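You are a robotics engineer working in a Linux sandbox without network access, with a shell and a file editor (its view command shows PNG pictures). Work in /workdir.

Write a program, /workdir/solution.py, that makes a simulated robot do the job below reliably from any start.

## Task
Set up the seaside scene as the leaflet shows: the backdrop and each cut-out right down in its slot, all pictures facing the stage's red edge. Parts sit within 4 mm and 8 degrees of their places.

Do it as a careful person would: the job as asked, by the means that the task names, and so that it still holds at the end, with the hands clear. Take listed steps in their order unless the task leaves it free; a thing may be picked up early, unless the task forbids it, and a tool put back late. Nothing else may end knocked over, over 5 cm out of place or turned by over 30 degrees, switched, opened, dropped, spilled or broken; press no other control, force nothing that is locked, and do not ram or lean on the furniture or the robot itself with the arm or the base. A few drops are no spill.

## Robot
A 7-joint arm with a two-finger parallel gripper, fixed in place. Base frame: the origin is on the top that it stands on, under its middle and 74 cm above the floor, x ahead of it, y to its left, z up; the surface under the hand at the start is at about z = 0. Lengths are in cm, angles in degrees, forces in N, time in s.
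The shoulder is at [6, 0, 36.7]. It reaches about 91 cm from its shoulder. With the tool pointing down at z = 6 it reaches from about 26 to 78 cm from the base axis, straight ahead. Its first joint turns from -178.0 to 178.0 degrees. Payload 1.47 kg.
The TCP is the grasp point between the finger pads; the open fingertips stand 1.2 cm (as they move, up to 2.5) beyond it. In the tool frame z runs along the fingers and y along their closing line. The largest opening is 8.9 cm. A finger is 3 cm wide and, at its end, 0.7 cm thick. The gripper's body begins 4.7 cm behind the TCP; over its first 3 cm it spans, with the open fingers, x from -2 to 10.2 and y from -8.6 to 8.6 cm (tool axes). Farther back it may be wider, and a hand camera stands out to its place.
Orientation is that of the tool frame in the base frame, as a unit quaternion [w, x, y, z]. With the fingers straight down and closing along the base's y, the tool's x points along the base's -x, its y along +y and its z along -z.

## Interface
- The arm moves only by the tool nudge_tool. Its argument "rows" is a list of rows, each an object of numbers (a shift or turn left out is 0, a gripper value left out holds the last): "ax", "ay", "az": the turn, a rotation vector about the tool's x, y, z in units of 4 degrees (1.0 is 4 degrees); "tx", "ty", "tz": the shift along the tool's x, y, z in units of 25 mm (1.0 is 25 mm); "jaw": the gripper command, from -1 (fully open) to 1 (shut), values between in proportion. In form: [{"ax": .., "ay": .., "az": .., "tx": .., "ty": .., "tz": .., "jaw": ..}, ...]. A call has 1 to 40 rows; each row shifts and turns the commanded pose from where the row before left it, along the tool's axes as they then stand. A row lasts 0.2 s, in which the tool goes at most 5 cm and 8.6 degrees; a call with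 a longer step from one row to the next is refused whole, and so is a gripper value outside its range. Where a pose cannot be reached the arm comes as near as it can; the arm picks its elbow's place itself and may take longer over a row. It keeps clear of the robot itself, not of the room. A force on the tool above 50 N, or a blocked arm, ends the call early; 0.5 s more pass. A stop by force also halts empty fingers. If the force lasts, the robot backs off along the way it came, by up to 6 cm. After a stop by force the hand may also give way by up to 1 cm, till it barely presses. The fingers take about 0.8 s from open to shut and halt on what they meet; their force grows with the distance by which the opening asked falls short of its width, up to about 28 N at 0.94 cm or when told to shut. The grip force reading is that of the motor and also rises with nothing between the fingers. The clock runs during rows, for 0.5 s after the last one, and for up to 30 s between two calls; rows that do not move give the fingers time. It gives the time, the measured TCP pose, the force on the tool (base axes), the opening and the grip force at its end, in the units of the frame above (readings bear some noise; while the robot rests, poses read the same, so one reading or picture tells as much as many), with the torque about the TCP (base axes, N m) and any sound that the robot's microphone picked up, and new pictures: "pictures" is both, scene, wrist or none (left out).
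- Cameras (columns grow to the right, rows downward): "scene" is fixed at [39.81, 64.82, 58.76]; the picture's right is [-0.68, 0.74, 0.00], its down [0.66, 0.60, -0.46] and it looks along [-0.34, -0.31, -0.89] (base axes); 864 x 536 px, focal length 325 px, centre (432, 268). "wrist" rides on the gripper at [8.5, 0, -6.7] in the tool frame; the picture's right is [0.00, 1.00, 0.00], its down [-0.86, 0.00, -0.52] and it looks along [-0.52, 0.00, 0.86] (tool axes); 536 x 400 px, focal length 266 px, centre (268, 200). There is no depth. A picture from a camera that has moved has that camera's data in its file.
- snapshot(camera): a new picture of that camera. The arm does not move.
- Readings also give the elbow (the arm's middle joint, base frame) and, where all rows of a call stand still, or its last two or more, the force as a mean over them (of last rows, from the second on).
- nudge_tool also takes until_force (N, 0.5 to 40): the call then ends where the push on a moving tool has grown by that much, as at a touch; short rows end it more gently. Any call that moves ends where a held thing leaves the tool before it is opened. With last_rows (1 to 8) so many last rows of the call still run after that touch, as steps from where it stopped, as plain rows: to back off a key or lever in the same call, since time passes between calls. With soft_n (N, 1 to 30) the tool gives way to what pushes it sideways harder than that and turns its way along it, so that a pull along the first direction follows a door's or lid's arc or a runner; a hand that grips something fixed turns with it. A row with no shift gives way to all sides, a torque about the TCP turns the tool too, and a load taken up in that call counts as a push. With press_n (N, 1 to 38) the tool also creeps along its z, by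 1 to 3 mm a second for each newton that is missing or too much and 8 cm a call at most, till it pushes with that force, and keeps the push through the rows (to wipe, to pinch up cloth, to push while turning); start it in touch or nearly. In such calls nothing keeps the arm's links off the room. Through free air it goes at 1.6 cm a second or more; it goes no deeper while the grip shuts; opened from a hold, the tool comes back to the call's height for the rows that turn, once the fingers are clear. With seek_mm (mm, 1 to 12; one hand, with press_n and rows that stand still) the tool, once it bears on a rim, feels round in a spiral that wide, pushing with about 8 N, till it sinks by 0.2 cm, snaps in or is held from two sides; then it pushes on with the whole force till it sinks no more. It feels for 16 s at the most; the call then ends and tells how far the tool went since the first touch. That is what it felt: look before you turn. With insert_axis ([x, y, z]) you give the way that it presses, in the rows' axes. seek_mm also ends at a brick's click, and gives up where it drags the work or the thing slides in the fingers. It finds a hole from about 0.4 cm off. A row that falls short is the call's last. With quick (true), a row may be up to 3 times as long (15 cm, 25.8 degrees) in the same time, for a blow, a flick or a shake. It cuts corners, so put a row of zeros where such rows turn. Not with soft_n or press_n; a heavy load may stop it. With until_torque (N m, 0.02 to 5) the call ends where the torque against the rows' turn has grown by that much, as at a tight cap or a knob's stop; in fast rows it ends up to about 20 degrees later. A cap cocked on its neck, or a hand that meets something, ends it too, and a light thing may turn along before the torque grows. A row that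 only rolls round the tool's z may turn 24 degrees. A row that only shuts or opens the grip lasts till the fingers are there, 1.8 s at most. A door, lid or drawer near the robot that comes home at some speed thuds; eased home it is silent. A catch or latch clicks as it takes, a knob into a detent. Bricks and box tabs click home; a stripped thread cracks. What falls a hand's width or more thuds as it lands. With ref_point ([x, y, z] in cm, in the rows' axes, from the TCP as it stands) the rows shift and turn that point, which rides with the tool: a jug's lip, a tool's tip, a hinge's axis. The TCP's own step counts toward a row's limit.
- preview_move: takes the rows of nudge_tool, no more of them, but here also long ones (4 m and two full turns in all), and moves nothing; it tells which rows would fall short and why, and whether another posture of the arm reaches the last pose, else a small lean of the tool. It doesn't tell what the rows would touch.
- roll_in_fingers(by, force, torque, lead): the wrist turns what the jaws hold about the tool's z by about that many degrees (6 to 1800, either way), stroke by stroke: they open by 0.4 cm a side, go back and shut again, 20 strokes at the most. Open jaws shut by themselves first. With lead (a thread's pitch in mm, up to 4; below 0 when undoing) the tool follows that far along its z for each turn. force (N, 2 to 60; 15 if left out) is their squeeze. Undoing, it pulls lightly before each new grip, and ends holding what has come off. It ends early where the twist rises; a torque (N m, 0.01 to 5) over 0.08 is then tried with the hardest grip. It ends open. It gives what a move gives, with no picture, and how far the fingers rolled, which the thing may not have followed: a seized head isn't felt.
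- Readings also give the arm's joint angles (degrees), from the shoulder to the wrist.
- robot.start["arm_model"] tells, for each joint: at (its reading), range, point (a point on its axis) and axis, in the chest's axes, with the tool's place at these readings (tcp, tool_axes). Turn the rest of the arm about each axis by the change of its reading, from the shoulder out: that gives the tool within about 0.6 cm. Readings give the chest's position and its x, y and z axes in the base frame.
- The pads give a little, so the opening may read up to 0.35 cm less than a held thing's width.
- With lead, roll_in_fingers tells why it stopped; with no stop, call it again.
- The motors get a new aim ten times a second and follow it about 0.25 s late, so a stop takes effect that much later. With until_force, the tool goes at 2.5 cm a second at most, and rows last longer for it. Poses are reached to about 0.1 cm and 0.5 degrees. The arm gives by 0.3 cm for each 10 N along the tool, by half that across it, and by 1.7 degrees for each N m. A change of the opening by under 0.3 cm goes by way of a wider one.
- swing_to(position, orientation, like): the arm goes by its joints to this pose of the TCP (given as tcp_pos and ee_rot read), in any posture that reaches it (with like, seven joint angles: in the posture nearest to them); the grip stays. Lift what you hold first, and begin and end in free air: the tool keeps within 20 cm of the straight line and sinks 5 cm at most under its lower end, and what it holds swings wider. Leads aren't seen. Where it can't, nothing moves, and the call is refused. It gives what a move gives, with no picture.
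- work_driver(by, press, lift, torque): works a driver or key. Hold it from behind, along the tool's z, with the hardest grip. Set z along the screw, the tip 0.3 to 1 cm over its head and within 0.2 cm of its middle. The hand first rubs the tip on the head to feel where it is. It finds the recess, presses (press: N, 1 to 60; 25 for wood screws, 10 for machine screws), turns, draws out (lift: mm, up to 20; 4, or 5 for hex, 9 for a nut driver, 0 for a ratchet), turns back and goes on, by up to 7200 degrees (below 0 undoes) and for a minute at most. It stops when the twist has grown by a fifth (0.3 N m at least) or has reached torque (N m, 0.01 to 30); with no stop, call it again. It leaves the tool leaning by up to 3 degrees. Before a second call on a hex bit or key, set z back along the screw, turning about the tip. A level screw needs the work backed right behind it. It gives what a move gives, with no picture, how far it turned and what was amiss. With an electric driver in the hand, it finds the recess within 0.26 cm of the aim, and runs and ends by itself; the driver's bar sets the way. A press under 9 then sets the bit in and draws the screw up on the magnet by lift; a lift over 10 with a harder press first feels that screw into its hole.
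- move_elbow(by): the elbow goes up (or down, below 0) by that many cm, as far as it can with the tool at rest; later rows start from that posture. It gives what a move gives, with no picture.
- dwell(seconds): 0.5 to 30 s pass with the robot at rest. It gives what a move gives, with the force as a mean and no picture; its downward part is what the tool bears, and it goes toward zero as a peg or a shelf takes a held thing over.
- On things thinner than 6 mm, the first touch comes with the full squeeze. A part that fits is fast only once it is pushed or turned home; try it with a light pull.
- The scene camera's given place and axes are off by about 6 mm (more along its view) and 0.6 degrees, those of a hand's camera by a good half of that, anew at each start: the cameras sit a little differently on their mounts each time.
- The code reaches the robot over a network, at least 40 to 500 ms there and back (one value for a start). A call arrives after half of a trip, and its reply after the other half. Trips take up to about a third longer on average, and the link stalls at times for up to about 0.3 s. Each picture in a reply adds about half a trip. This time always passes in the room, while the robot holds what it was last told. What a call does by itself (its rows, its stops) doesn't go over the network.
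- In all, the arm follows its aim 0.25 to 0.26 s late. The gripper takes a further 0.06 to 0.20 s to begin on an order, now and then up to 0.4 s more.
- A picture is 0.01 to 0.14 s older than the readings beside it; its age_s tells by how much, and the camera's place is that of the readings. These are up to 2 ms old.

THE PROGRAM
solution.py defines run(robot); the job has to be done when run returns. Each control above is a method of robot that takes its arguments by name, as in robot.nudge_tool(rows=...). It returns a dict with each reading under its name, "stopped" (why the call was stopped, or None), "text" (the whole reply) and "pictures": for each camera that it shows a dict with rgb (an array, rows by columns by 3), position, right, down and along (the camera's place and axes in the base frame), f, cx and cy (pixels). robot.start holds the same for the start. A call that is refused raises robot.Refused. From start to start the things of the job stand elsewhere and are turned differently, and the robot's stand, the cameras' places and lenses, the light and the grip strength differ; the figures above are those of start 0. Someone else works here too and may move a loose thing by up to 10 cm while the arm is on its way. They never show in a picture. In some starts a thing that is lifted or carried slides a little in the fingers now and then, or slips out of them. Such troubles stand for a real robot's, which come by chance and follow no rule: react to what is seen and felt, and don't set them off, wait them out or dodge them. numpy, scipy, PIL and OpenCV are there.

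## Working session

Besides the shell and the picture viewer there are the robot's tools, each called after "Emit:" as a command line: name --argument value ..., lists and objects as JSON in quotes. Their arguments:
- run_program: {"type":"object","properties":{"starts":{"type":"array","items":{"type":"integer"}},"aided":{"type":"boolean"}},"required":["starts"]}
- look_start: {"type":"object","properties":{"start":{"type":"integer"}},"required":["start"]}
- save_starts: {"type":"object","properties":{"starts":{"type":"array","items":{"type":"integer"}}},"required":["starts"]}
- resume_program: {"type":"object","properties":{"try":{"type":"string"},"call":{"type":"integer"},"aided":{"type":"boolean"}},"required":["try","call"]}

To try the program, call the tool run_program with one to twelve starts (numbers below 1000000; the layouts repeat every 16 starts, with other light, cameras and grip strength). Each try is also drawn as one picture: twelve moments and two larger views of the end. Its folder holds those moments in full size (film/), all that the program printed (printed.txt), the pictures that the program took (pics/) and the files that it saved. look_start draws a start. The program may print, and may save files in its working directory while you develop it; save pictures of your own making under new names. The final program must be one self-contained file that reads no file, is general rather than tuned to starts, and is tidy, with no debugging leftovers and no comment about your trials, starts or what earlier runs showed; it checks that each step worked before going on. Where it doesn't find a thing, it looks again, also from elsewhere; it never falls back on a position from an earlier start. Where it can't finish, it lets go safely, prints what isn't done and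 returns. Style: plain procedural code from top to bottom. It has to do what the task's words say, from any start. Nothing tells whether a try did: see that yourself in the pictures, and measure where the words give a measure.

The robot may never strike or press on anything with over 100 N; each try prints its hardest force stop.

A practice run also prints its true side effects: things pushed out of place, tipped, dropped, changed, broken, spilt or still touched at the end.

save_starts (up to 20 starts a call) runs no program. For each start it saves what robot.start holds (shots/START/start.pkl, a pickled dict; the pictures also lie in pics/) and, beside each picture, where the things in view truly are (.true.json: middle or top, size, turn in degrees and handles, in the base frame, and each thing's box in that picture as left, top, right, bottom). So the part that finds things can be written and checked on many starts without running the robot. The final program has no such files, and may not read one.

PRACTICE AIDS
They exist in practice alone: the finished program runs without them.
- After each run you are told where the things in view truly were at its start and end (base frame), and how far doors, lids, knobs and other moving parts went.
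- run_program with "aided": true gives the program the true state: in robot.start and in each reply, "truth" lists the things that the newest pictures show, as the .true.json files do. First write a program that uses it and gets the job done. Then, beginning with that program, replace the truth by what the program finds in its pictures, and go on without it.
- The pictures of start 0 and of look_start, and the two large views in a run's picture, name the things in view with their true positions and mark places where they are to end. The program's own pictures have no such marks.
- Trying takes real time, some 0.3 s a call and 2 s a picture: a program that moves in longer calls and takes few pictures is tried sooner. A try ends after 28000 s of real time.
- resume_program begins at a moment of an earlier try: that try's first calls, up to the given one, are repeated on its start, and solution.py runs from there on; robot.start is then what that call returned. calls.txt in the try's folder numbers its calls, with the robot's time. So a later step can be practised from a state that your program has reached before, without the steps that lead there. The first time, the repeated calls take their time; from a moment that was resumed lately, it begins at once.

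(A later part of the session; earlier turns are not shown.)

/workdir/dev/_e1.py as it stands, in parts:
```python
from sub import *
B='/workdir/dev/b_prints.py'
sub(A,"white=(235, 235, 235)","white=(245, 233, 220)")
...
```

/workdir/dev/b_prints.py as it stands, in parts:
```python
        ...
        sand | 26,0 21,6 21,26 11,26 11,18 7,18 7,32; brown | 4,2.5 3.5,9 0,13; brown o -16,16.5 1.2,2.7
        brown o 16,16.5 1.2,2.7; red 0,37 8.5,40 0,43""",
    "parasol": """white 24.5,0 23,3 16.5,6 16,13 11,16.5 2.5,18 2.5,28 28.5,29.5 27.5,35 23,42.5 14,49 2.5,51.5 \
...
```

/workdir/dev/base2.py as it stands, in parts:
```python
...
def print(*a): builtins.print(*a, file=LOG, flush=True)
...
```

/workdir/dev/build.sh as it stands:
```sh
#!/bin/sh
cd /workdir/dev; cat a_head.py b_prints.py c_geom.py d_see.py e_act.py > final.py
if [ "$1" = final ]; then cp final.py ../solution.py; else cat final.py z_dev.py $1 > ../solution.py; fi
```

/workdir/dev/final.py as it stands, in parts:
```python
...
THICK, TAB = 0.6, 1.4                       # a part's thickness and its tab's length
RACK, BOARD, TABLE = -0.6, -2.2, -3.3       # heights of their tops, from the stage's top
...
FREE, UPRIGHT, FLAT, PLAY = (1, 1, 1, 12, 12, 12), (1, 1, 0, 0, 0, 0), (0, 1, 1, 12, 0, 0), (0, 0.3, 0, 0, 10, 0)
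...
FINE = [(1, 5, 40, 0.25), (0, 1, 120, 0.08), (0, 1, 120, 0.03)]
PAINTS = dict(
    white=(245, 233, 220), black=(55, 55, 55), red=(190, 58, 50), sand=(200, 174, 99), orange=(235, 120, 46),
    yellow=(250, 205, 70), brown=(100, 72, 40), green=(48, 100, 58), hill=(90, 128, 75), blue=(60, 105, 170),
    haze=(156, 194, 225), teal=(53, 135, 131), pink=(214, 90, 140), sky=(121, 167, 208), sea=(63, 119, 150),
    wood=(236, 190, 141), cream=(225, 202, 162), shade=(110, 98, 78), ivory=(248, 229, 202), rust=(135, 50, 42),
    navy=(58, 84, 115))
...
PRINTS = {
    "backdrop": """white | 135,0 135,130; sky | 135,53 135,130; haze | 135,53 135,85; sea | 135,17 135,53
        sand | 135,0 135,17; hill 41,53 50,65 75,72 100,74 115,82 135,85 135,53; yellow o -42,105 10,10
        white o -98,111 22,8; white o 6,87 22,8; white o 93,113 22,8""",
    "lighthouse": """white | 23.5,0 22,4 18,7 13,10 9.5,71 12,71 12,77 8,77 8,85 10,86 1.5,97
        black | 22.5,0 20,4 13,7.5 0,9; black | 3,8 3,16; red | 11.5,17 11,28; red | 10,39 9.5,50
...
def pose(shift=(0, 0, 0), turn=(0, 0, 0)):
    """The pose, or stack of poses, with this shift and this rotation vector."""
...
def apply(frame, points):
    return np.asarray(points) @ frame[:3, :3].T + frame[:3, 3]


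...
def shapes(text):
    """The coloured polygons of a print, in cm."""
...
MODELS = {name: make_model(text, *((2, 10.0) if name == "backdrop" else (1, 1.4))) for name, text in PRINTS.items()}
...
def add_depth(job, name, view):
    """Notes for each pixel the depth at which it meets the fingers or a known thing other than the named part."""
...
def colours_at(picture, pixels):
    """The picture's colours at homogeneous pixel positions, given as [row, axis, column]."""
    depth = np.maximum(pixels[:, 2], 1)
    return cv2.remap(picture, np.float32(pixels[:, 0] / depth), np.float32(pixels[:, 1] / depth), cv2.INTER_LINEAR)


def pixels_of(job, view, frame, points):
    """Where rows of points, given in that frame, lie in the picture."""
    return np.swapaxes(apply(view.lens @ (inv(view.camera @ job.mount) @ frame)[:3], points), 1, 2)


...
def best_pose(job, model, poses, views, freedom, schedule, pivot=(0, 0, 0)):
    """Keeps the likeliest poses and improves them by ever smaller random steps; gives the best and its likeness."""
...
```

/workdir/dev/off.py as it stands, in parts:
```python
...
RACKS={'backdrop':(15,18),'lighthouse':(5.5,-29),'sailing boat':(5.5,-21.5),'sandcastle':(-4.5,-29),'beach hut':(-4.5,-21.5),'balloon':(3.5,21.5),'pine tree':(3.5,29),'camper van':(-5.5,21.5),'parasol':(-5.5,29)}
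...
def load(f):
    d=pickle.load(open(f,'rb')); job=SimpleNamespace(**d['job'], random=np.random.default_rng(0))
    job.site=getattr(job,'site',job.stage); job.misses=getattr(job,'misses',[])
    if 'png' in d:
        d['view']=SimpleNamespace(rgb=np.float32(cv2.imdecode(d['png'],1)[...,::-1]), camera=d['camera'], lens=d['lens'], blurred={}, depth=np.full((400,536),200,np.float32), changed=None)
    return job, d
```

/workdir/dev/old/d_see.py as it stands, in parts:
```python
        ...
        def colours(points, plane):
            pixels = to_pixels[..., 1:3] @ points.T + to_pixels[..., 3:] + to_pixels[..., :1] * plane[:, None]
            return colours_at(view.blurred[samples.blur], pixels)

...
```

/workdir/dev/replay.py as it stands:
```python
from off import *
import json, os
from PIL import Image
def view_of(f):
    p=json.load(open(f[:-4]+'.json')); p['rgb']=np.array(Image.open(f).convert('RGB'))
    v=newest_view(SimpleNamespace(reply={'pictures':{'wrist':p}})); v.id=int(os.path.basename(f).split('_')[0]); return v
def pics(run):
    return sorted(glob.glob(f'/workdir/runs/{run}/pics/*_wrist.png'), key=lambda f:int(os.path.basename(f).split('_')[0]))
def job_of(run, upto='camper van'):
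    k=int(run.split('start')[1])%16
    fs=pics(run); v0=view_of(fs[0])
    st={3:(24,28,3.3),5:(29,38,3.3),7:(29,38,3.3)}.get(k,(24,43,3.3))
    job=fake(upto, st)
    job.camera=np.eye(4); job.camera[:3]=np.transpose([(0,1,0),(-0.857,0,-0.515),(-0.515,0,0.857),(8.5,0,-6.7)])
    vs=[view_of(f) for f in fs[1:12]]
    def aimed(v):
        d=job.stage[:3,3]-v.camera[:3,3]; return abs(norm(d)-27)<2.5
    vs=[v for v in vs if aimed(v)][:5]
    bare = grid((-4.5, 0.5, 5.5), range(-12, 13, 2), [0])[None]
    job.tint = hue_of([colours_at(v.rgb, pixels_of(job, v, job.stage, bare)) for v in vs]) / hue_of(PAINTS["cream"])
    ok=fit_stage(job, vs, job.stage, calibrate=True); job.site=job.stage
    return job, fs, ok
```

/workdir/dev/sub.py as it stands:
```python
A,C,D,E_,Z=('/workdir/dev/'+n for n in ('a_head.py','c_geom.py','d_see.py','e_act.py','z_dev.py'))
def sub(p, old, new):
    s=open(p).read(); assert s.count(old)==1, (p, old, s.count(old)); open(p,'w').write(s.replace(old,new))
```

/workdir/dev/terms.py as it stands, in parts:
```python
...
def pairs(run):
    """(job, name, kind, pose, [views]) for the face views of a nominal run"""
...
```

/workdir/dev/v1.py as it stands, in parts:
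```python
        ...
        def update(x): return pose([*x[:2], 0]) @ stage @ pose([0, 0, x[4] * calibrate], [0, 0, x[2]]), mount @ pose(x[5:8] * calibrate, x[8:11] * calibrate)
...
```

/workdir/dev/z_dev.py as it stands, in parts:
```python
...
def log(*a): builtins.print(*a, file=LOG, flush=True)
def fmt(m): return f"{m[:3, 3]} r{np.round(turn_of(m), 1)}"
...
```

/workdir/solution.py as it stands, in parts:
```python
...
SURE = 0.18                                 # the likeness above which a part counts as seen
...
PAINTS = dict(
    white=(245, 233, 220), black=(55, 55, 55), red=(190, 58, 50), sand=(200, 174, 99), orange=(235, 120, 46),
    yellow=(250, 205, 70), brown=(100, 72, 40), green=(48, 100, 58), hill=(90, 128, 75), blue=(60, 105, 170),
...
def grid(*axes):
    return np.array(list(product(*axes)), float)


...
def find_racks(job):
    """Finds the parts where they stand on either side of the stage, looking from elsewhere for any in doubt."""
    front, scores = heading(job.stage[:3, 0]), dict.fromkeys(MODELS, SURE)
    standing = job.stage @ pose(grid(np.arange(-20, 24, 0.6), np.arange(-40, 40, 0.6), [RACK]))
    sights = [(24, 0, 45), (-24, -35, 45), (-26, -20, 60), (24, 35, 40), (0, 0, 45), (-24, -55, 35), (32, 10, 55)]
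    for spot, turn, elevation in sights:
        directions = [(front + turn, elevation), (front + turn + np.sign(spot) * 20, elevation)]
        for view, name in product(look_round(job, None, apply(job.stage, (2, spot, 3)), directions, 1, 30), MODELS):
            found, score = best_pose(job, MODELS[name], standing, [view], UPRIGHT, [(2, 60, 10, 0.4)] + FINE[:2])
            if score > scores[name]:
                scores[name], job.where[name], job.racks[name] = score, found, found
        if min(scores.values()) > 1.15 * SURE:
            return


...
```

Emit:
run_program --starts '[55,3]' --aided true

```text
start 55: the program ran to its end; ended at 1261 s after 851 calls; force stops 0; side effects: none; picture: runs/034_start55/film.png
truly, at the start (base frame, cm): seaside backdrop middle [44.0, 56.0, 8.5], turned -90.0 degrees; lighthouse cut-out middle [34.5, 9.0, 6.8], turned -90.0 degrees; balloon cut-out middle [32.5, 59.5, 6.7], turned -90.0 degrees; pine tree cut-out middle [32.5, 67.0, 6.4], turned -90.0 degrees; sailing boat cut-out middle [34.5, 16.6, 5.5], turned -90.0 degrees; beach hut cut-out middle [24.5, 16.5, 5.0], turned -90.0 degrees; camper van cut-out middle [23.5, 59.5, 4.1], turned -90.0 degrees; sandcastle cut-out middle [24.5, 9.0, 4.2], turned -90.0 degrees; parasol cut-out middle [23.5, 67.0, 4.7], turned -90.0 degrees; slotted stage middle [29.0, 38.0, 2.2], turned -90.0 degrees; cut-out board middle [32.5, 38.0, 2.1], turned -90.0 degrees; seaside scene leaflet middle [59.9, 2.2, 13.3], turned -90.0 degrees
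truly, at the end (base frame, cm): seaside backdrop middle [37.0, 38.0, 9.1], turned -90.0 degrees; lighthouse cut-out middle [32.0, 48.6, 7.4], turned -90.0 degrees; balloon cut-out middle [32.0, 34.4, 7.3], turned -90.0 degrees; pine tree cut-out middle [32.0, 27.4, 7.0], turned -90.0 degrees; sailing boat cut-out middle [27.0, 41.5, 6.1], turned -90.0 degrees; beach hut cut-out middle [27.0, 27.5, 5.6], turned -90.0 degrees; camper van cut-out middle [22.0, 48.5, 4.7], turned -90.0 degrees; sandcastle cut-out middle [22.0, 41.5, 4.8], turned -90.0 degrees; parasol cut-out middle [22.0, 34.4, 5.3], turned -90.0 degrees; slotted stage middle [29.0, 38.0, 2.2], turned -90.0 degrees; cut-out board middle [32.5, 38.0, 2.1], turned -90.0 degrees
The scene is set up.

start 3: the program ran to its end; ended at 918 s after 721 calls; force stops 0; side effects: none; picture: runs/034_start3/film.png
truly, at the start (base frame, cm): seaside backdrop middle [39.0, 46.0, 8.5], turned -90.0 degrees; lighthouse cut-out middle [29.5, -1.0, 6.8], turned -90.0 degrees; balloon cut-out middle [27.5, 49.5, 6.7], turned -90.0 degrees; pine tree cut-out middle [27.5, 57.0, 6.4], turned -90.0 degrees; sailing boat cut-out middle [29.5, 6.6, 5.5], turned -90.0 degrees; beach hut cut-out middle [19.5, 6.5, 5.0], turned -90.0 degrees; camper van cut-out middle [18.5, 49.5, 4.1], turned -90.0 degrees; sandcastle cut-out middle [19.5, -1.0, 4.2], turned -90.0 degrees; parasol cut-out middle [18.5, 57.0, 4.7], turned -90.0 degrees; slotted stage middle [24.0, 28.0, 2.2], turned -90.0 degrees; cut-out board middle [27.5, 28.0, 2.1], turned -90.0 degrees
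truly, at the end (base frame, cm): seaside backdrop middle [32.0, 28.1, 9.1], turned -90.0 degrees; lighthouse cut-out middle [27.0, 38.5, 7.4], turned -90.0 degrees; balloon cut-out middle [27.0, 24.6, 7.3], turned -90.0 degrees; pine tree cut-out middle [27.0, 17.6, 7.0], turned -90.0 degrees; sailing boat cut-out middle [22.0, 31.6, 6.1], turned -91.0 degrees; beach hut cut-out middle [22.0, 17.5, 5.6], turned -91.0 degrees; camper van cut-out middle [17.0, 38.6, 4.7], turned -90.0 degrees; sandcastle cut-out middle [17.0, 31.6, 4.8], turned -90.0 degrees; parasol cut-out middle [17.0, 24.6, 5.3], turned -90.0 degrees; slotted stage middle [24.0, 28.0, 2.2], turned -90.0 degrees; cut-out board middle [27.5, 28.0, 2.1], turned -90.0 degrees
The scene is set up.
```

```bash
cd /workdir; for s in 55 3; do echo "--- $s"; grep -E 'FORCE|is_seated|backdrop_lean|insert|search|STOP.*F \[[^]]*[0-9]{2}\.' runs/034_start$s/log.txt | cut -c1-130; grep slot_likeness runs/034_start$s/log.txt | awk '{printf "%s %s, ", substr($2,1,4), $NF}'; echo; done; ls /tmp/t3.pkl; dev/py -c "
import pickle; print(len(pickle.load(open('/tmp/t3.pkl','rb'))))"
```

```text
--- 55
[72 t116 13s] insert backdrop True
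[84 t134 10s] is_seated backdrop True | true [37.0, 37.9, 9.1] yaw -90.0 tilt 0 foot 1.9
[117 t182 9s] insert pine tree True
[131 t201 13s] is_seated pine tree True | true [32.0, 27.5, 7.0] yaw -90.0 tilt 0 foot 1.9
[157 t243 7s] insert balloon True
FORCE reseat balloon
[169 t260 9s] is_seated balloon False | true [32.0, 34.5, 7.3] yaw -90.0 tilt 0 foot 1.9
[198 t302 15s] insert balloon True
[210 t319 12s] is_seated balloon True | true [32.0, 34.4, 7.3] yaw -90.0 tilt 0 foot 1.9
[247 t381 14s] insert lighthouse True
FORCE reseat lighthouse
[259 t399 12s] is_seated lighthouse False | true [32.0, 48.5, 7.4] yaw -90.0 tilt 0 foot 1.9
[290 t446 32s] insert lighthouse True
[302 t464 11s] is_seated lighthouse True | true [32.0, 48.6, 7.4] yaw -90.0 tilt 0 foot 1.9
[336 t513 23s] insert beach hut True
[350 t533 11s] is_seated beach hut True | true [27.0, 27.5, 5.6] yaw -90.0 tilt 0 foot 1.9
[379 t578 12s] insert sailing boat True
[391 t596 9s] is_seated sailing boat True | true [27.0, 41.5, 6.1] yaw -90.0 tilt 0 foot 1.9
[565 t831 305s] search sandcastle True around [29.1  38.03  3.31] | true [24.5, 9.0, 4.2] yaw -90.0 tilt 0 foot 1.3
[629 t912 10s] insert sandcastle True
[641 t929 10s] is_seated sandcastle True | true [22.0, 41.5, 4.8] yaw -90.0 tilt 0 foot 1.9
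[670 t978 10s] insert parasol True
[682 t995 9s] is_seated parasol True | true [22.0, 34.4, 5.3] yaw -90.0 tilt 0 foot 1.9
[710 t1042 17s] insert camper van True
[722 t1059 10s] is_seated camper van True | true [22.0, 48.5, 4.7] yaw -90.0 tilt 0 foot 1.9
[726 t1066 8s] backdrop_lean 0.5 | true [37.0, 37.9, 9.1] yaw -90.0 tilt 0 foot 1.9
FORCE backdrop reseat
[738 t1086 11s] is_seated camper van True | true [22.0, 48.5, 4.7] yaw -90.0 tilt 0 foot 1.9
FORCE reseat pine tree
FORCE reseat pine tree
[744 t1096 11s] is_seated pine tree False | true [32.0, 27.5, 7.0] yaw -90.0 tilt 0 foot 1.9
[750 t1108 11s] is_seated sandcastle True | true [22.0, 41.5, 4.8] yaw -90.0 tilt 0 foot 1.9
[777 t1148 8s] insert backdrop True
[789 t1165 10s] is_seated backdrop True | true [37.0, 38.0, 9.1] yaw -90.0 tilt 0 foot 1.9
[815 t1204 9s] insert pine tree True
[829 t1222 13s] is_seated pine tree True | true [32.0, 27.4, 7.0] yaw -90.0 tilt 0 foot 1.9
[833 t1229 6s] backdrop_lean 0.75 | true [37.0, 38.0, 9.1] yaw -90.0 tilt 0 foot 1.9
[845 t1248 13s] is_seated camper van True | true [22.0, 48.5, 4.7] yaw -90.0 tilt 0 foot 1.9
[851 t1261 13s] is_seated sandcastle True | true [22.0, 41.5, 4.8] yaw -90.0 tilt 0 foot 1.9
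back 0.412, pine 0.292, ball 0.458, ball 0.46, ligh 0.341, ligh 0.342, beac 0.343, sail 0.269, sand 0.216, para 0.258, camp 0.239, ball 0.358, beac 0.194, camp 0.177, camp 0.257, ligh 0.267, para 0.197, pine 0.23, pine 0.281, sail 0.186, sand 0.118, sand 0.208, back 0.416, pine 0.274, back 0.446, ball 0.346, beac 0.187, camp 0.168, camp 0.251, ligh 0.266, para 0.203, pine 0.223, sail 0.189, sand 0.123, sand 0.214, 
--- 3
[84 t110 18s] insert backdrop True
[96 t125 10s] is_seated backdrop True | true [32.0, 28.1, 9.1] yaw -90.0 tilt 0 foot 1.9
[124 t166 8s] insert pine tree True
[139 t182 16s] is_seated pine tree True | true [27.0, 17.5, 7.0] yaw -90.0 tilt 0 foot 1.9
[167 t222 10s] insert balloon True
FORCE reseat balloon
[181 t238 10s] is_seated balloon False | true [27.0, 24.5, 7.3] yaw -90.0 tilt 0 foot 1.9
[207 t272 11s] insert balloon True
[221 t289 13s] is_seated balloon True | true [27.0, 24.6, 7.3] yaw -90.0 tilt 0 foot 1.9
[264 t348 12s] insert lighthouse True
FORCE reseat lighthouse
[277 t370 19s] is_seated lighthouse False | true [27.0, 38.5, 7.4] yaw -90.0 tilt 0 foot 1.9
[306 t408 16s] insert lighthouse True
[318 t423 11s] is_seated lighthouse True | true [27.0, 38.5, 7.4] yaw -90.0 tilt 0 foot 1.9
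[355 t461 12s] insert beach hut True
[371 t478 14s] is_seated beach hut True | true [22.0, 17.5, 5.6] yaw -90.0 tilt 0 foot 1.9
[416 t524 11s] insert sailing boat True
[428 t541 10s] is_seated sailing boat True | true [22.0, 31.6, 6.1] yaw -91.0 tilt 0 foot 1.9
[497 t630 41s] insert sandcastle True
[511 t646 10s] is_seated sandcastle True | true [17.0, 31.6, 4.8] yaw -90.0 tilt 0 foot 1.9
[542 t693 22s] insert parasol True
[557 t710 12s] is_seated parasol True | true [17.0, 24.6, 5.3] yaw -90.0 tilt 0 foot 1.9
[596 t750 9s] insert camper van True
[608 t765 10s] is_seated camper van True | true [17.0, 38.6, 4.7] yaw -90.0 tilt 0 foot 1.9
[612 t771 6s] backdrop_lean 0.25 | true [32.0, 28.1, 9.1] yaw -90.0 tilt 0 foot 1.9
FORCE backdrop reseat
FORCE reseat pine tree
FORCE reseat pine tree
[624 t791 12s] is_seated pine tree False | true [27.0, 17.5, 7.0] yaw -90.0 tilt 0 foot 1.9
[654 t830 10s] insert backdrop True
[666 t847 11s] is_seated backdrop True | true [32.0, 28.1, 9.1] yaw -90.0 tilt 0 foot 1.9
[696 t888 15s] insert pine tree True
[711 t904 10s] is_seated pine tree True | true [27.0, 17.6, 7.0] yaw -90.0 tilt 0 foot 1.9
[715 t910 7s] backdrop_lean 0.5 | true [32.0, 28.1, 9.1] yaw -90.0 tilt 0 foot 1.9
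back 0.511, pine 0.383, ball 0.503, ball 0.5, ligh 0.437, ligh 0.443, beac 0.459, sail 0.4, sand 0.305, para 0.373, camp 0.367, ball 0.425, beac 0.338, camp 0.29, ligh 0.379, para 0.289, pine 0.318, pine 0.364, sail 0.327, sand 0.197, back 0.469, pine 0.364, back 0.509, ball 0.425, beac 0.344, camp 0.284, ligh 0.376, para 0.291, pine 0.327, sail 0.331, sand 0.207, 
/tmp/t3.pkl
0
```

```bash
cd /workdir; awk '/=====/{exit} {print}' runs/034_start55/log.txt | grep -E 'look|best_pose' | cut -c1-110 | tail -n 42; cat > dev/_r9.py <<'E'
from off import *
run='034_start55'
for f in sorted(glob.glob(f'/workdir/runs/{run}/view_00[2-5]*.pkl')):
    job,d=load(f); v=d['view']; o=[]
    job.where={}; job.racks={}
    add_depth(job,None,v)
    for name,m in MODELS.items():
        p=job.stage@pose((*RACKS[name],RACK))
        s=best_pose(job,m,p,[v],UPRIGHT,FINE[:2])[1]; s1=best_pose(job,m,p,[v],UPRIGHT,FINE[:1])[1]
        if s>0.02: o.append(f"{name[:4]} {s:.2f}/{s1:.2f} d{norm(p[:3,3]-v.camera[:3,3]):.0f}")
    print(f[-8:-4],' | '.join(o))
E
dev/py dev/_r9.py
```

```text
[5 t6 2s] look [36.55 26.25  3.3 ] b36 e85 d42 tcp [40.38 25.25 36.53]
[5 t6 1s] best_pose stage [18.98 38.14  3.  ] r[-0.1 90.   0.1] 0.581
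[8 t11 4s] look [28.98 38.15  3.3 ] b0 e85 d27 tcp [33.72 38.07 21.64]
[8 t11 1s] best_pose stage [19.13 38.15  3.  ] r[-0.1 90.   0.1] 0.507
[11 t16 3s] look [29.13 38.17  3.3 ] b25 e70 d27 tcp [28.92 38.09 22.23]
[14 t20 4s] look [29.13 38.17  3.3 ] b-135 e72 d27 tcp [37.54 37.84 20.2 ]
[17 t25 4s] look [29.13 38.17  3.3 ] b-100 e68 d27 tcp [27.84 39.62 22.23]
[20 t28 4s] look [29.13 38.17  3.3 ] b-25 e60 d27 tcp [21.09 35.85 20.23]
[23 t32 4s] look [30.96 62.    6.31] b0 e45 d30 tcp [16.84 55.78 21.63]
[23 t32 0s] best_pose backdrop [43.76 56.08  2.71] r[-0.   0.   0.2] 0.449
[23 t32 0s] best_pose balloon [32.75 59.54  2.71] r[-0.   0.   0.2] 0.393
[23 t32 0s] best_pose pine tree [32.66 67.07  2.71] r[-0.   0.   0.2] 0.283
[23 t32 0s] best_pose camper van [23.55 59.49  2.71] r[-0.   0.   0.2] 0.322
[23 t32 0s] best_pose parasol [23.56 67.04  2.71] r[-0.   0.   0.2] 0.308
[26 t38 5s] look [31.11 14.    6.31] b-35 e45 d30 tcp [18.1  16.74 23.64]
[26 t38 0s] best_pose lighthouse [34.63  9.06  2.71] r[-0.   0.   0.2] 0.235
[26 t38 0s] best_pose sailing boat [34.62 16.47  2.71] r[-0.   0.   0.2] 0.317
[26 t38 0s] best_pose beach hut [24.58 16.51  2.71] r[-0.   0.   0.2] 0.292
[30 t44 5s] look [31.12 12.    6.31] b-20 e60 d30 tcp [24.82 11.28 27.3 ]
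[30 t44 0s] best_pose lighthouse [34.5   9.11  2.71] r[-0.   0.   0.2] 0.219
[30 t44 0s] best_pose sailing boat [34.48 16.52  2.71] r[-0.   0.   0.2] 0.298
[30 t44 0s] best_pose beach hut [24.51 16.48  2.71] r[-0.   0.   0.2] 0.206
[33 t52 6s] look [30.96 62.    6.31] b35 e40 d30 tcp [22.72 50.1  22.47]
[33 t52 0s] best_pose backdrop [43.53 55.98  2.71] r[-0.   0.   0.2] 0.303
[33 t52 0s] best_pose balloon [32.59 59.54  2.71] r[-0.   0.   0.2] 0.377
[33 t52 0s] best_pose pine tree [32.51 66.93  2.71] r[-0.   0.   0.2] 0.220
[33 t52 0s] best_pose camper van [23.45 59.38  2.71] r[-0.   0.   0.2] 0.190
[33 t52 0s] best_pose parasol [23.45 66.89  2.71] r[-0.   0.   0.2] 0.172
[36 t57 5s] look [31.03 38.    6.31] b0 e45 d30 tcp [20.11 35.13 25.04]
[36 t57 0s] best_pose backdrop [43.53 55.95  2.71] r[-0.   0.   0.2] 0.425
[36 t57 0s] best_pose lighthouse [34.46  9.24  2.71] r[-0.   0.   0.2] 0.200
[36 t57 0s] best_pose balloon [32.56 59.52  2.71] r[-0.   0.   0.2] 0.415
[36 t57 0s] best_pose pine tree [32.4  66.81  2.71] r[-0.   0.   0.2] 0.193
[36 t57 0s] best_pose sailing boat [34.46 16.6   2.71] r[-0.   0.   0.2] 0.228
[36 t57 0s] best_pose beach hut [24.46 16.72  2.71] r[-0.   0.   0.2] 0.207
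[39 t63 6s] look [31.11 14.    6.31] b-55 e35 d30 tcp [23.32 25.   23.36]
[39 t63 0s] best_pose lighthouse [34.51  9.17  2.71] r[-0.   0.   0.2] 0.175
[39 t63 0s] best_pose sailing boat [34.48 16.56  2.71] r[-0.   0.   0.2] 0.291
[42 t70 5s] look [30.93 70.    6.31] b10 e55 d30 tcp [24.09 65.96 26.52]
[42 t70 0s] best_pose backdrop [43.55 56.47  2.71] r[-0.   0.   0.2] 0.353
[42 t70 0s] best_pose balloon [32.42 59.59  2.71] r[-0.   0.   0.2] 0.278
[42 t70 0s] best_pose pine tree [32.51 67.02  2.71] r[-0.   0.   0.2] 0.230
0020 
0023 back 0.45/0.54 d43 | ball 0.39/0.52 d34 | pine 0.28/0.33 d34 | camp 0.32/0.47 d28 | para 0.31/0.48 d29
0026 ligh 0.23/0.36 d37 | sail 0.32/0.46 d34 | beac 0.29/0.39 d29 | sand 0.17/0.29 d32
0030 ligh 0.21/0.32 d35 | sail 0.29/0.42 d34 | beac 0.22/0.29 d31 | sand 0.09/0.19 d32
0033 back 0.39/0.43 d40 | ball 0.41/0.54 d32 | pine 0.23/0.32 d36 | camp 0.32/0.47 d28 | para 0.21/0.34 d31
0036 back 0.42/0.55 d46 | ligh 0.25/0.36 d45 | ball 0.41/0.54 d40 | pine 0.20/0.27 d45 | sail 0.27/0.42 d41 | beac 0.29/0.40 d36 | sand 0.05/0.11 d41
0039 ligh 0.17/0.28 d37 | sail 0.29/0.44 d32 | beac 0.16/0.23 d28 | sand 0.05/0.12 d33
0042 back 0.41/0.52 d43 | ball 0.38/0.48 d34 | pine 0.26/0.31 d34 | camp 0.21/0.34 d31 | para 0.21/0.37 d30
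0045 back 0.43/0.56 d37 | ball 0.50/0.58 d30
0048 back 0.43/0.40 d38
0052 back 0.14/0.19 d51
```

```bash
cd /workdir/dev; cat > _r10.py <<'E'
from terms import *
S=100
def rect(job,v,where):
    ys=np.arange(3.4,-3.4,-1/S); zs=np.arange(5,-0.6,-1/S)
    P=np.stack(np.broadcast_arrays(-THICK/2, ys[None], zs[:,None]),-1)
    return colours_at(v.rgb, pixels_of(job,v,where,P))/job.tint
def drawn(name):
    im=np.full((560,680,3),128,np.float32)
    for paint,p in shapes(PRINTS[name]): cv2.fillPoly(im,[np.int32(np.round((p*[1,-1]+[3.4,5])*S))],PAINTS[paint])
    return im
data=pickle.load(open('/tmp/pairs.pkl','rb')); rows=[]
for nm in ('sandcastle','camper van'):
    acc=[]
    for run,job,name,kind,p,vs in data:
        if name!=nm or run[-2:] in ('55','56') or kind!=('slot' if nm=='sandcastle' else 'rack'): continue
        m=MODELS[name]; v=vs[0]; v.rgb=np.float32(v.rgb); v.depth=np.float32(v.depth)
        f,s=best_pose(job,m,p,[v],PLAY,FINE[1:])
        c=colours_at(v.rgb,pixels_of(job,v,f,[m.face+[-.3,0,0]]))[0]/job.tint
        acc.append(rect(job,v,f)*m.levels[0].colours.mean()/c.mean())
    rows.append(np.hstack([drawn(nm),np.mean(acc,0)[:560,:680]]))
out=np.clip(np.vstack(rows)*0.9,0,255).astype(np.uint8).copy()
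for k in range(2):
    for x in range(-30,31,10): cv2.line(out,(k*680+340+10*x,0),(k*680+340+10*x,1120),(0,255,0),1)
    for y in range(0,50,10): cv2.line(out,(0,k*560+500-10*y),(1360,k*560+500-10*y),(0,255,0),1)
cv2.imwrite('/tmp/b.png',out[...,::-1])
E
./py _r10.py
```

```text
(no output)
```

View /tmp/b.png

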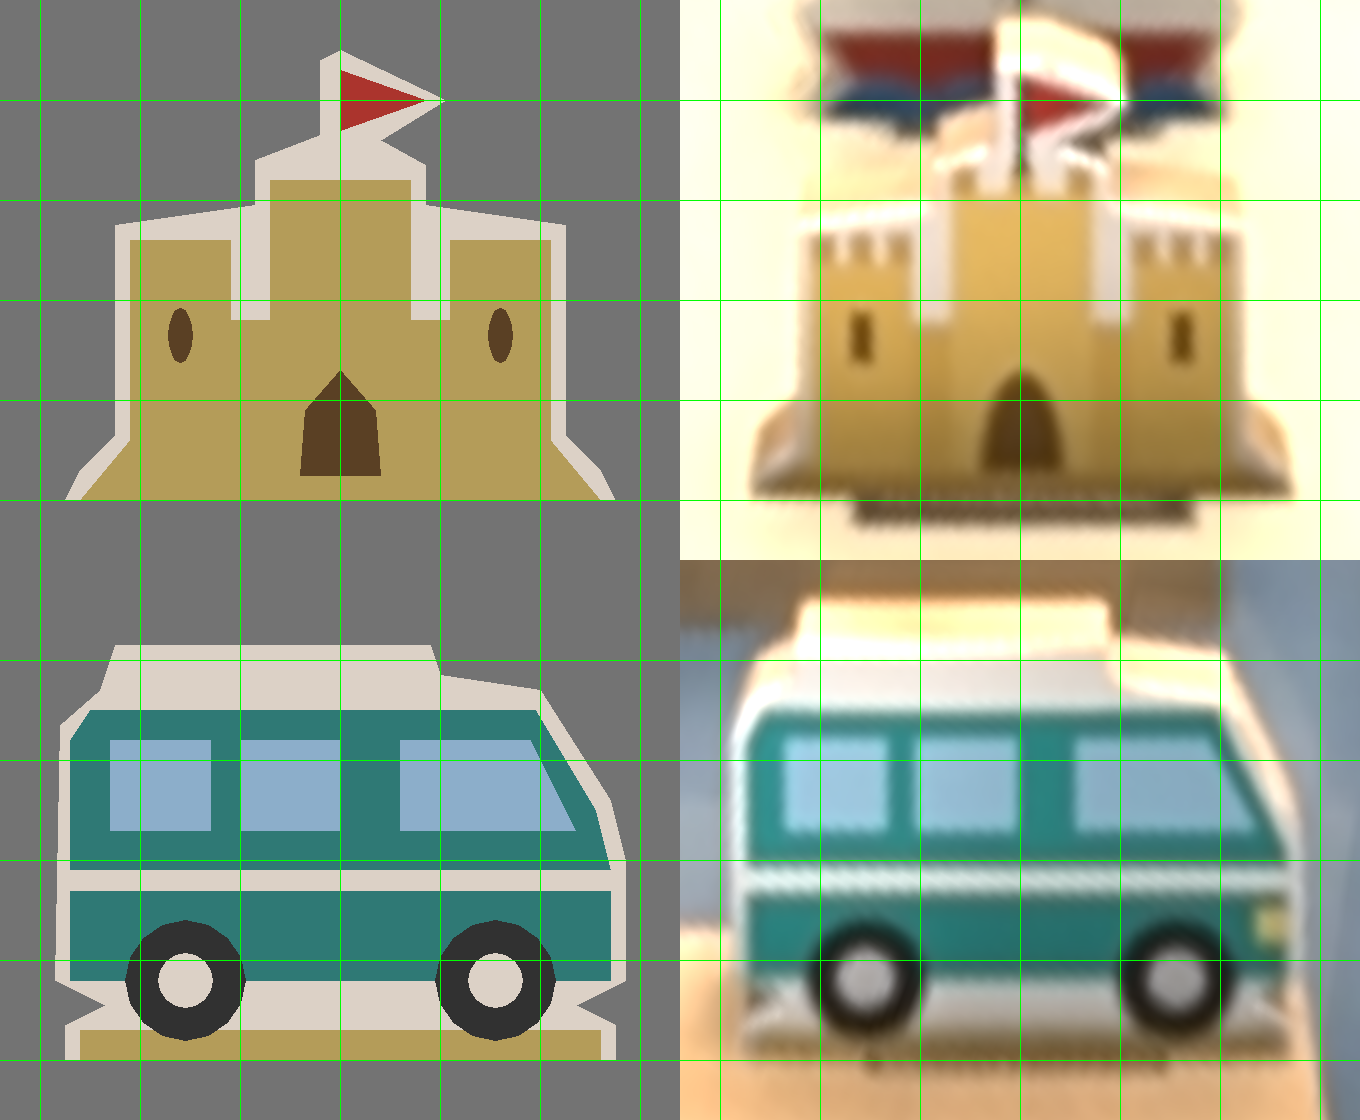

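```bash
cd /workdir/dev; cat > _e3.py <<'E'
from sub import *
B='/workdir/dev/b_prints.py'
sub(A,"sand=(200, 174, 99)","sand=(206, 168, 90)")
sub(B,"brown o 16,16.5 1.2,2.7; red 0,37 8.5,40 0,43","brown o 16,16.5 1.2,2.7; red 0,37 8.5,40 0,43; brown | 0.4,32 0.4,42")
sub(D,"dict.fromkeys(MODELS, SURE)","dict.fromkeys(MODELS, 0.6 * SURE)")
E
./py _e3.py; sh build.sh final; cd ..; awk 'length>120' solution.py | wc -l; grep -n -A13 '^def find_racks' solution.py; cat > dev/_r11.py <<'E'
from off import *
# replay of find_racks on the saved wide views: which candidates are kept
for run,lo,hi in [('034_start55',23,42),('034_start3',23,45)]:
    fs=[f for f in sorted(glob.glob(f'/workdir/runs/{run}/view_*.pkl')) if lo<=int(f[-8:-4])<=hi]
    job,_=load(fs[0]); job.where={}; job.racks={}; scores=dict.fromkeys(MODELS,0.6*SURE)
    standing = job.stage @ pose(grid(np.arange(-20, 24, 0.6), np.arange(-40, 40, 0.6), [RACK]))
    for f in fs:
        v=load(f)[1]['view']; add_depth(job,None,v)
        for name in MODELS:
            found, score = best_pose(job, MODELS[name], standing, [v], UPRIGHT, [(2, 60, 10, 0.4)] + FINE[:2])
            if score>scores[name]: scores[name], job.where[name], job.racks[name] = score, found, found
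        print(f[-8:-4],' '.join(f"{n[:4]} {scores[n]:.2f}{'' if norm((inv(job.stage)@w)[:2,3]-RACKS[n])<1 else ' WRONG'}" for n,w in job.where.items()))
        if min(scores.values())>1.15*SURE: break
E
dev/py dev/_r11.py
```

```text
0
679:def find_racks(job):
680-    """Finds the parts where they stand on either side of the stage, looking from elsewhere for any in doubt."""
681-    front, scores = heading(job.stage[:3, 0]), dict.fromkeys(MODELS, 0.6 * SURE)
682-    standing = job.stage @ pose(grid(np.arange(-20, 24, 0.6), np.arange(-40, 40, 0.6), [RACK]))
683-    sights = [(24, 0, 45), (-24, -35, 45), (-26, -20, 60), (24, 35, 40), (0, 0, 45), (-24, -55, 35), (32, 10, 55)]
684-    for spot, turn, elevation in sights:
685-        directions = [(front + turn, elevation), (front + turn + np.sign(spot) * 20, elevation)]
686-        for view, name in product(look_round(job, None, apply(job.stage, (2, spot, 3)), directions, 1, 30), MODELS):
687-            found, score = best_pose(job, MODELS[name], standing, [view], UPRIGHT, [(2, 60, 10, 0.4)] + FINE[:2])
688-            if score > scores[name]:
689-                scores[name], job.where[name], job.racks[name] = score, found, found
690-        if min(scores.values()) > 1.15 * SURE:
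691-            return
692-
0023 back 0.45 ball 0.39 pine 0.28 camp 0.32 sand 0.13 WRONG para 0.31
0026 back 0.45 ball 0.39 pine 0.28 camp 0.32 sand 0.17 para 0.31 ligh 0.23 sail 0.32 beac 0.29
0030 back 0.45 ball 0.39 pine 0.28 camp 0.32 sand 0.17 para 0.31 ligh 0.23 sail 0.32 beac 0.29
0033 back 0.45 ball 0.39 pine 0.28 camp 0.32 sand 0.17 para 0.31 ligh 0.23 sail 0.32 beac 0.29
0036 back 0.45 ball 0.42 pine 0.28 camp 0.32 sand 0.17 para 0.31 ligh 0.23 sail 0.32 beac 0.29
0039 back 0.45 ball 0.42 pine 0.28 camp 0.32 sand 0.17 para 0.31 ligh 0.23 sail 0.32 beac 0.29
0042 back 0.45 ball 0.42 pine 0.28 camp 0.32 sand 0.17 para 0.31 ligh 0.23 sail 0.32 beac 0.29
0023 back 0.50 ball 0.46 pine 0.38 camp 0.40 sand 0.13 WRONG para 0.38
0029 back 0.50 ball 0.46 pine 0.38 camp 0.40 sand 0.28 para 0.38 ligh 0.35 sail 0.42 beac 0.41
```

```bash
cd /workdir/dev; cat > _e4.py <<'E'
from sub import *
sub(D,'''    """Finds the parts where they stand on either side of the stage, looking from elsewhere for any in doubt."""''',
      '''    """Finds the parts where they stand on either side of the stage, looking again and closer for any in doubt."""''')
sub(D,'''    sights = [(24, 0, 45), (-24, -35, 45), (-26, -20, 60), (24, 35, 40), (0, 0, 45), (-24, -55, 35), (32, 10, 55)]
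    for spot, turn, elevation in sights:
        directions = [(front + turn, elevation), (front + turn + np.sign(spot) * 20, elevation)]
        for view, name in product(look_round(job, None, apply(job.stage, (2, spot, 3)), directions, 1, 30), MODELS):
''','''    sights = [(2, 24, 0, 30), (2, -24, -35, 30), (-4, -28, -10, 21), (-4, 26, 0, 21), (5, -26, -25, 23),
              (5, 26, 25, 23), (2, 0, 0, 30), (2, -32, -20, 30), (2, 32, 10, 30)]
    for x, y, turn, distance in sights:
        directions = [(front + turn + np.sign(y) * more, elevation) for more in (0, 20, 40) for elevation in (45, 56)]
        views = look_round(job, None, apply(job.stage, (x, y, 3)), directions, 1, distance)
        for view, name in product(views, MODELS):
''')
E
./py _e4.py; cat > _racks.py <<'E'

_find_racks = find_racks
def find_racks(job):
    global SURE, look_round
    _lr = look_round
    def look_round(job, name, *a):
        keep = dict(job.where); job.where.clear(); vs = _lr(job, name, *a) if False else None; job.where.update(keep)
        return _lr(job, name, *a)
    import inspect
    src = inspect.getsource(_find_racks).replace('1.15 * SURE', '9') if False else None
    builtins_min = min
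    globals()['min'] = lambda *a, **k: 0 if len(a) == 1 and type(a[0]).__name__ == 'dict_values' else builtins_min(*a, **k)
    _find_racks(job)
    for n, w in job.where.items(): log('FINAL', n, fmt(inv(job.stage) @ w))
    raise TimeoutError
E
cat > _racks.py <<'E'

_find_racks = find_racks
def find_racks(job):
    globals()['min'] = lambda *a, **k: 0 if len(a) == 1 and type(a[0]).__name__ == 'dict_values' else builtins.min(*a, **k)
    _find_racks(job)
    for n, w in job.where.items(): log('FINAL', n, fmt(inv(job.stage) @ w))
    raise TimeoutError
E
sh build.sh _racks.py
```

```text
(no output)
```

Emit:
run_program --starts '[55,56,51]' --aided true

```text
start 55: the program ran to its end; ended at 88 s after 54 calls; force stops 0; side effects: none; picture: runs/035_start55/film.png
truly, at the start (base frame, cm): seaside backdrop middle [44.0, 56.0, 8.5], turned -90.0 degrees; lighthouse cut-out middle [34.5, 9.0, 6.8], turned -90.0 degrees; balloon cut-out middle [32.5, 59.5, 6.7], turned -90.0 degrees; pine tree cut-out middle [32.5, 67.0, 6.4], turned -90.0 degrees; sailing boat cut-out middle [34.5, 16.6, 5.5], turned -90.0 degrees; beach hut cut-out middle [24.5, 16.5, 5.0], turned -90.0 degrees; camper van cut-out middle [23.5, 59.5, 4.1], turned -90.0 degrees; sandcastle cut-out middle [24.5, 9.0, 4.2], turned -90.0 degrees; parasol cut-out middle [23.5, 67.0, 4.7], turned -90.0 degrees; slotted stage middle [29.0, 38.0, 2.2], turned -90.0 degrees; cut-out board middle [32.5, 38.0, 2.1], turned -90.0 degrees; seaside scene leaflet middle [59.9, 2.2, 13.3], turned -90.0 degrees
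truly, at the end (base frame, cm): seaside backdrop middle [44.0, 56.0, 8.5], turned -90.0 degrees; balloon cut-out middle [32.5, 59.5, 6.7], turned -90.0 degrees; pine tree cut-out middle [32.5, 67.0, 6.4], turned -90.0 degrees; camper van cut-out middle [23.5, 59.5, 4.1], turned -90.0 degrees; parasol cut-out middle [23.5, 67.0, 4.7], turned -90.0 degrees; yellow t-shirt middle [28.5, 95.9, 3.4]; slotted stage middle [29.0, 38.0, 2.2], turned -90.0 degrees; cut-out board middle [32.5, 38.0, 2.1], turned -90.0 degrees

start 56: the program ran to its end; ended at 100 s after 61 calls; force stops 0; side effects: none; picture: runs/035_start56/film.png
truly, at the start (base frame, cm): seaside backdrop middle [39.0, 61.0, 8.5], turned -90.0 degrees; lighthouse cut-out middle [29.5, 14.0, 6.8], turned -90.0 degrees; balloon cut-out middle [27.5, 64.5, 6.7], turned -90.0 degrees; pine tree cut-out middle [27.5, 72.0, 6.4], turned -90.0 degrees; sailing boat cut-out middle [29.5, 21.6, 5.5], turned -90.0 degrees; beach hut cut-out middle [19.5, 21.5, 5.0], turned -90.0 degrees; camper van cut-out middle [18.5, 64.5, 4.1], turned -90.0 degrees; sandcastle cut-out middle [19.5, 14.0, 4.2], turned -90.0 degrees; parasol cut-out middle [18.5, 72.0, 4.7], turned -90.0 degrees; seaside scene leaflet middle [54.0, 8.5, 13.3], turned -90.0 degrees; red t-shirt middle [24.4, -13.9, 3.4]; slotted stage middle [24.0, 43.0, 2.2], turned -90.0 degrees; cut-out board middle [27.5, 43.0, 2.1], turned -90.0 degrees
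truly, at the end (base frame, cm): seaside backdrop middle [39.0, 61.0, 8.5], turned -90.0 degrees; balloon cut-out middle [27.5, 64.5, 6.7], turned -90.0 degrees; pine tree cut-out middle [27.5, 72.0, 6.4], turned -90.0 degrees; beach hut cut-out middle [19.5, 21.5, 5.0], turned -90.0 degrees; camper van cut-out middle [18.5, 64.5, 4.1], turned -90.0 degrees; sandcastle cut-out middle [19.5, 14.0, 4.2], turned -90.0 degrees; parasol cut-out middle [18.5, 72.0, 4.7], turned -90.0 degrees; yellow t-shirt middle [23.4, 100.9, 3.4]; slotted stage middle [24.0, 43.0, 2.2], turned -90.0 degrees; cut-out board middle [27.5, 43.0, 2.1], turned -90.0 degrees

start 51: the program ran to its end; ended at 73 s after 90 calls; force stops 0; side effects: none; picture: runs/035_start51/film.png
truly, at the start (base frame, cm): seaside backdrop middle [39.0, 46.0, 8.5], turned -90.0 degrees; lighthouse cut-out middle [29.5, -1.0, 6.8], turned -90.0 degrees; balloon cut-out middle [27.5, 49.5, 6.7], turned -90.0 degrees; pine tree cut-out middle [27.5, 57.0, 6.4], turned -90.0 degrees; sailing boat cut-out middle [29.5, 6.6, 5.5], turned -90.0 degrees; beach hut cut-out middle [19.5, 6.5, 5.0], turned -90.0 degrees; camper van cut-out middle [18.5, 49.5, 4.1], turned -90.0 degrees; sandcastle cut-out middle [19.5, -1.0, 4.2], turned -90.0 degrees; parasol cut-out middle [18.5, 57.0, 4.7], turned -90.0 degrees; slotted stage middle [24.0, 28.0, 2.2], turned -90.0 degrees; cut-out board middle [27.5, 28.0, 2.1], turned -90.0 degrees
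truly, at the end (base frame, cm): seaside backdrop middle [39.0, 46.0, 8.5], turned -90.0 degrees; lighthouse cut-out middle [29.5, -1.0, 6.8], turned -90.0 degrees; balloon cut-out middle [27.5, 49.5, 6.7], turned -90.0 degrees; pine tree cut-out middle [27.5, 57.0, 6.4], turned -90.0 degrees; sailing boat cut-out middle [29.5, 6.6, 5.5], turned -90.0 degrees; beach hut cut-out middle [19.5, 6.5, 5.0], turned -90.0 degrees; camper van cut-out middle [18.5, 49.5, 4.1], turned -90.0 degrees; sandcastle cut-out middle [19.5, -1.0, 4.2], turned -90.0 degrees; parasol cut-out middle [18.5, 57.0, 4.7], turned -90.0 degrees; yellow t-shirt middle [23.5, 85.9, 3.4]; slotted stage middle [24.0, 28.0, 2.2], turned -90.0 degrees; cut-out board middle [27.5, 28.0, 2.1], turned -90.0 degrees
```

```bash
cd /workdir; for s in 55 56 51; do echo "--- $s"; awk '/fit_stage True/{p=1} p' runs/035_start$s/log.txt | grep -E 'look|best_pose (sand|ligh|pine)|STOP|FINAL sand' | sed -E 's/^\[[0-9]+ t[0-9]+ [0-9]+s\] //; s/ r\[.*\]//' | cut -c1-80; done; sh dev/build.sh final
```

```text
--- 55
look [30.94 61.98  6.3 ] b0 e45 d30 tcp [16.79 55.75 21.63]
best_pose pine tree [32.67 67.06  2.7 ] 0.282
look [31.13 13.98  6.3 ] b-35 e45 d30 tcp [18.24 16.69 23.49]
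best_pose lighthouse [34.66  9.03  2.7 ] 0.234
best_pose sandcastle [24.65  8.89  2.7 ] 0.177
look [25.15  9.96  6.3 ] b-10 e45 d21 NONE
look [25.15  9.96  6.3 ] b-10 e45 d29 tcp [15.66 11.65 24.85]
best_pose lighthouse [34.47  9.09  2.7 ] 0.209
best_pose sandcastle [24.51  9.05  2.7 ] 0.252
look [24.93 63.96  6.3 ] b0 e45 d21 tcp [20.99 63.99 19.01]
best_pose pine tree [32.47 66.94  2.7 ] 0.272
look [34.14 11.99  6.3 ] b-25 e45 d23 tcp [30.07 17.01 20.08]
best_pose lighthouse [34.51  9.12  2.7 ] 0.352
look [33.93 63.99  6.3 ] b25 e45 d23 tcp [29.05 61.78 20.35]
best_pose pine tree [32.53 66.93  2.7 ] 0.302
look [31.03 37.98  6.3 ] b0 e45 d30 tcp [20.21 40.76 25.03]
best_pose pine tree [32.37 66.78  2.7 ] 0.214
look [31.16  5.98  6.3 ] b-20 e45 d30 tcp [21.96 12.24 25.05]
best_pose lighthouse [34.34  9.11  2.7 ] 0.193
best_pose sandcastle [24.4  9.1  2.7] 0.173
look [30.91 69.98  6.3 ] b10 e45 d30 tcp [20.74 68.04 25.41]
FINAL sandcastle [ -4.64 -28.91  -0.6 ]
--- 56
look [25.93 67.06  6.36] b0 e45 d30 tcp [11.73 60.69 21.51]
best_pose pine tree [27.57 72.08  2.76] 0.316
look [26.01 19.06  6.36] b-35 e45 d30 tcp [13.27 21.87 23.83]
best_pose lighthouse [29.52 14.11  2.76] 0.251
best_pose sandcastle [19.52 14.    2.76] 0.177
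look [20.02 15.05  6.36] b-10 e45 d21 tcp [16.16 15.65 19.21]
best_pose lighthouse [29.32 14.18  2.76] 0.253
best_pose sandcastle [19.36 14.12  2.76] 0.283
look [19.92 69.05  6.36] b0 e45 d21 tcp [16.03 68.99 19.25]
best_pose pine tree [27.38 72.05  2.76] 0.309
look [29.02 17.07  6.36] b-25 e45 d23 tcp [25.01 21.99 20.31]
best_pose lighthouse [29.19 14.29  2.76] 0.192
look [28.92 69.07  6.36] b25 e45 d23 tcp [24.19 66.94 20.47]
best_pose pine tree [27.42 72.04  2.76] 0.331
look [25.97 43.06  6.36] b0 e45 d30 tcp [15.27 45.84 24.82]
best_pose pine tree [27.26 71.85  2.76] 0.232
look [26.03 11.06  6.36] b-20 e45 d30 tcp [16.85 17.27 25.18]
best_pose lighthouse [29.15 14.19  2.76] 0.184
look [25.91 75.06  6.36] b10 e45 d30 tcp [16.08 73.03 25.49]
best_pose pine tree [27.25 72.04  2.76] 0.202
FINAL sandcastle [ -4.66 -28.94  -0.6 ]
--- 51
look [26.1  51.92  6.36] b-0 e45 d30 tcp [11.84 45.77 21.66]
best_pose pine tree [27.57 56.91  2.76] 0.380
look [25.92  3.92  6.36] b-35 e45 d30 tcp [17.76 10.03 25.64]
best_pose lighthouse [29.58 -1.14  2.76] 0.353
best_pose sandcastle [19.55 -1.14  2.76] 0.289
look [19.91 -0.06  6.36] b-10 e45 d21 NONE
look [19.91 -0.06  6.36] b-10 e45 d29 NONE
look [19.91 -0.06  6.36] b-10 e56 d21 NONE
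look [19.91 -0.06  6.36] b-10 e56 d29 NONE
look [19.91 -0.06  6.36] b-30 e45 d21 NONE
look [19.91 -0.06  6.36] b-30 e45 d29 NONE
look [19.91 -0.06  6.36] b-30 e56 d21 NONE
look [19.91 -0.06  6.36] b-30 e56 d29 NONE
look [19.91 -0.06  6.36] b-50 e45 d21 tcp [19.3   5.05 18.71]
best_pose lighthouse [29.4  -0.96  2.76] 0.307
best_pose sandcastle [19.45 -0.95  2.76] 0.310
look [20.11 53.94  6.36] b-0 e45 d21 tcp [16.28 54.26 18.85]
best_pose pine tree [27.38 56.87  2.76] 0.322
look [28.91  1.91  6.36] b-25 e45 d23 tcp [24.79  7.   20.19]
best_pose lighthouse [29.43 -1.01  2.76] 0.406
look [29.11 53.91  6.36] b25 e45 d23 tcp [23.98 51.73 20.36]
best_pose pine tree [27.43 56.9   2.76] 0.364
look [26.01 27.92  6.36] b-0 e45 d30 tcp [15.33 30.74 25.36]
best_pose lighthouse [29.22 -0.89  2.76] 0.311
best_pose pine tree [27.42 56.65  2.76] 0.242
look [25.89 -4.08  6.36] b-20 e45 d30 NONE
look [25.89 -4.08  6.36] b-20 e45 d38 tcp [ 9.42  8.63 27.14]
look [26.13 59.92  6.36] b10 e45 d30 tcp [13.27 62.94 23.51]
best_pose pine tree [27.4  56.91  2.76] 0.326
FINAL sandcastle [ -4.46 -28.9   -0.6 ]
```

```bash
cd /workdir; sh dev/build.sh final; cp solution.py dev/final_036.py; awk 'length>120' solution.py | wc -l; grep -c -E 'log\(|truth|open\(' solution.py; grep -n -E 'log\(|truth|open\(' solution.py | cut -c1-120; diff dev/final_032.py solution.py | grep -c '^[<>]'
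```

```text
0
3
512:    edge = average(1 - 1 / (1 + contrast(np.log((inner + 8) / (outer + 8)), 0.06, 0.25)), rim_shown)
583:            cream = contrast(np.log(bright / PAINTS["cream"]), 0.15, 99) < 1
749:    old, new = (np.log(cv2.GaussianBlur(rgb, (0, 0), 1.2) + 15) for rgb in (old, after.rgb))
39
```

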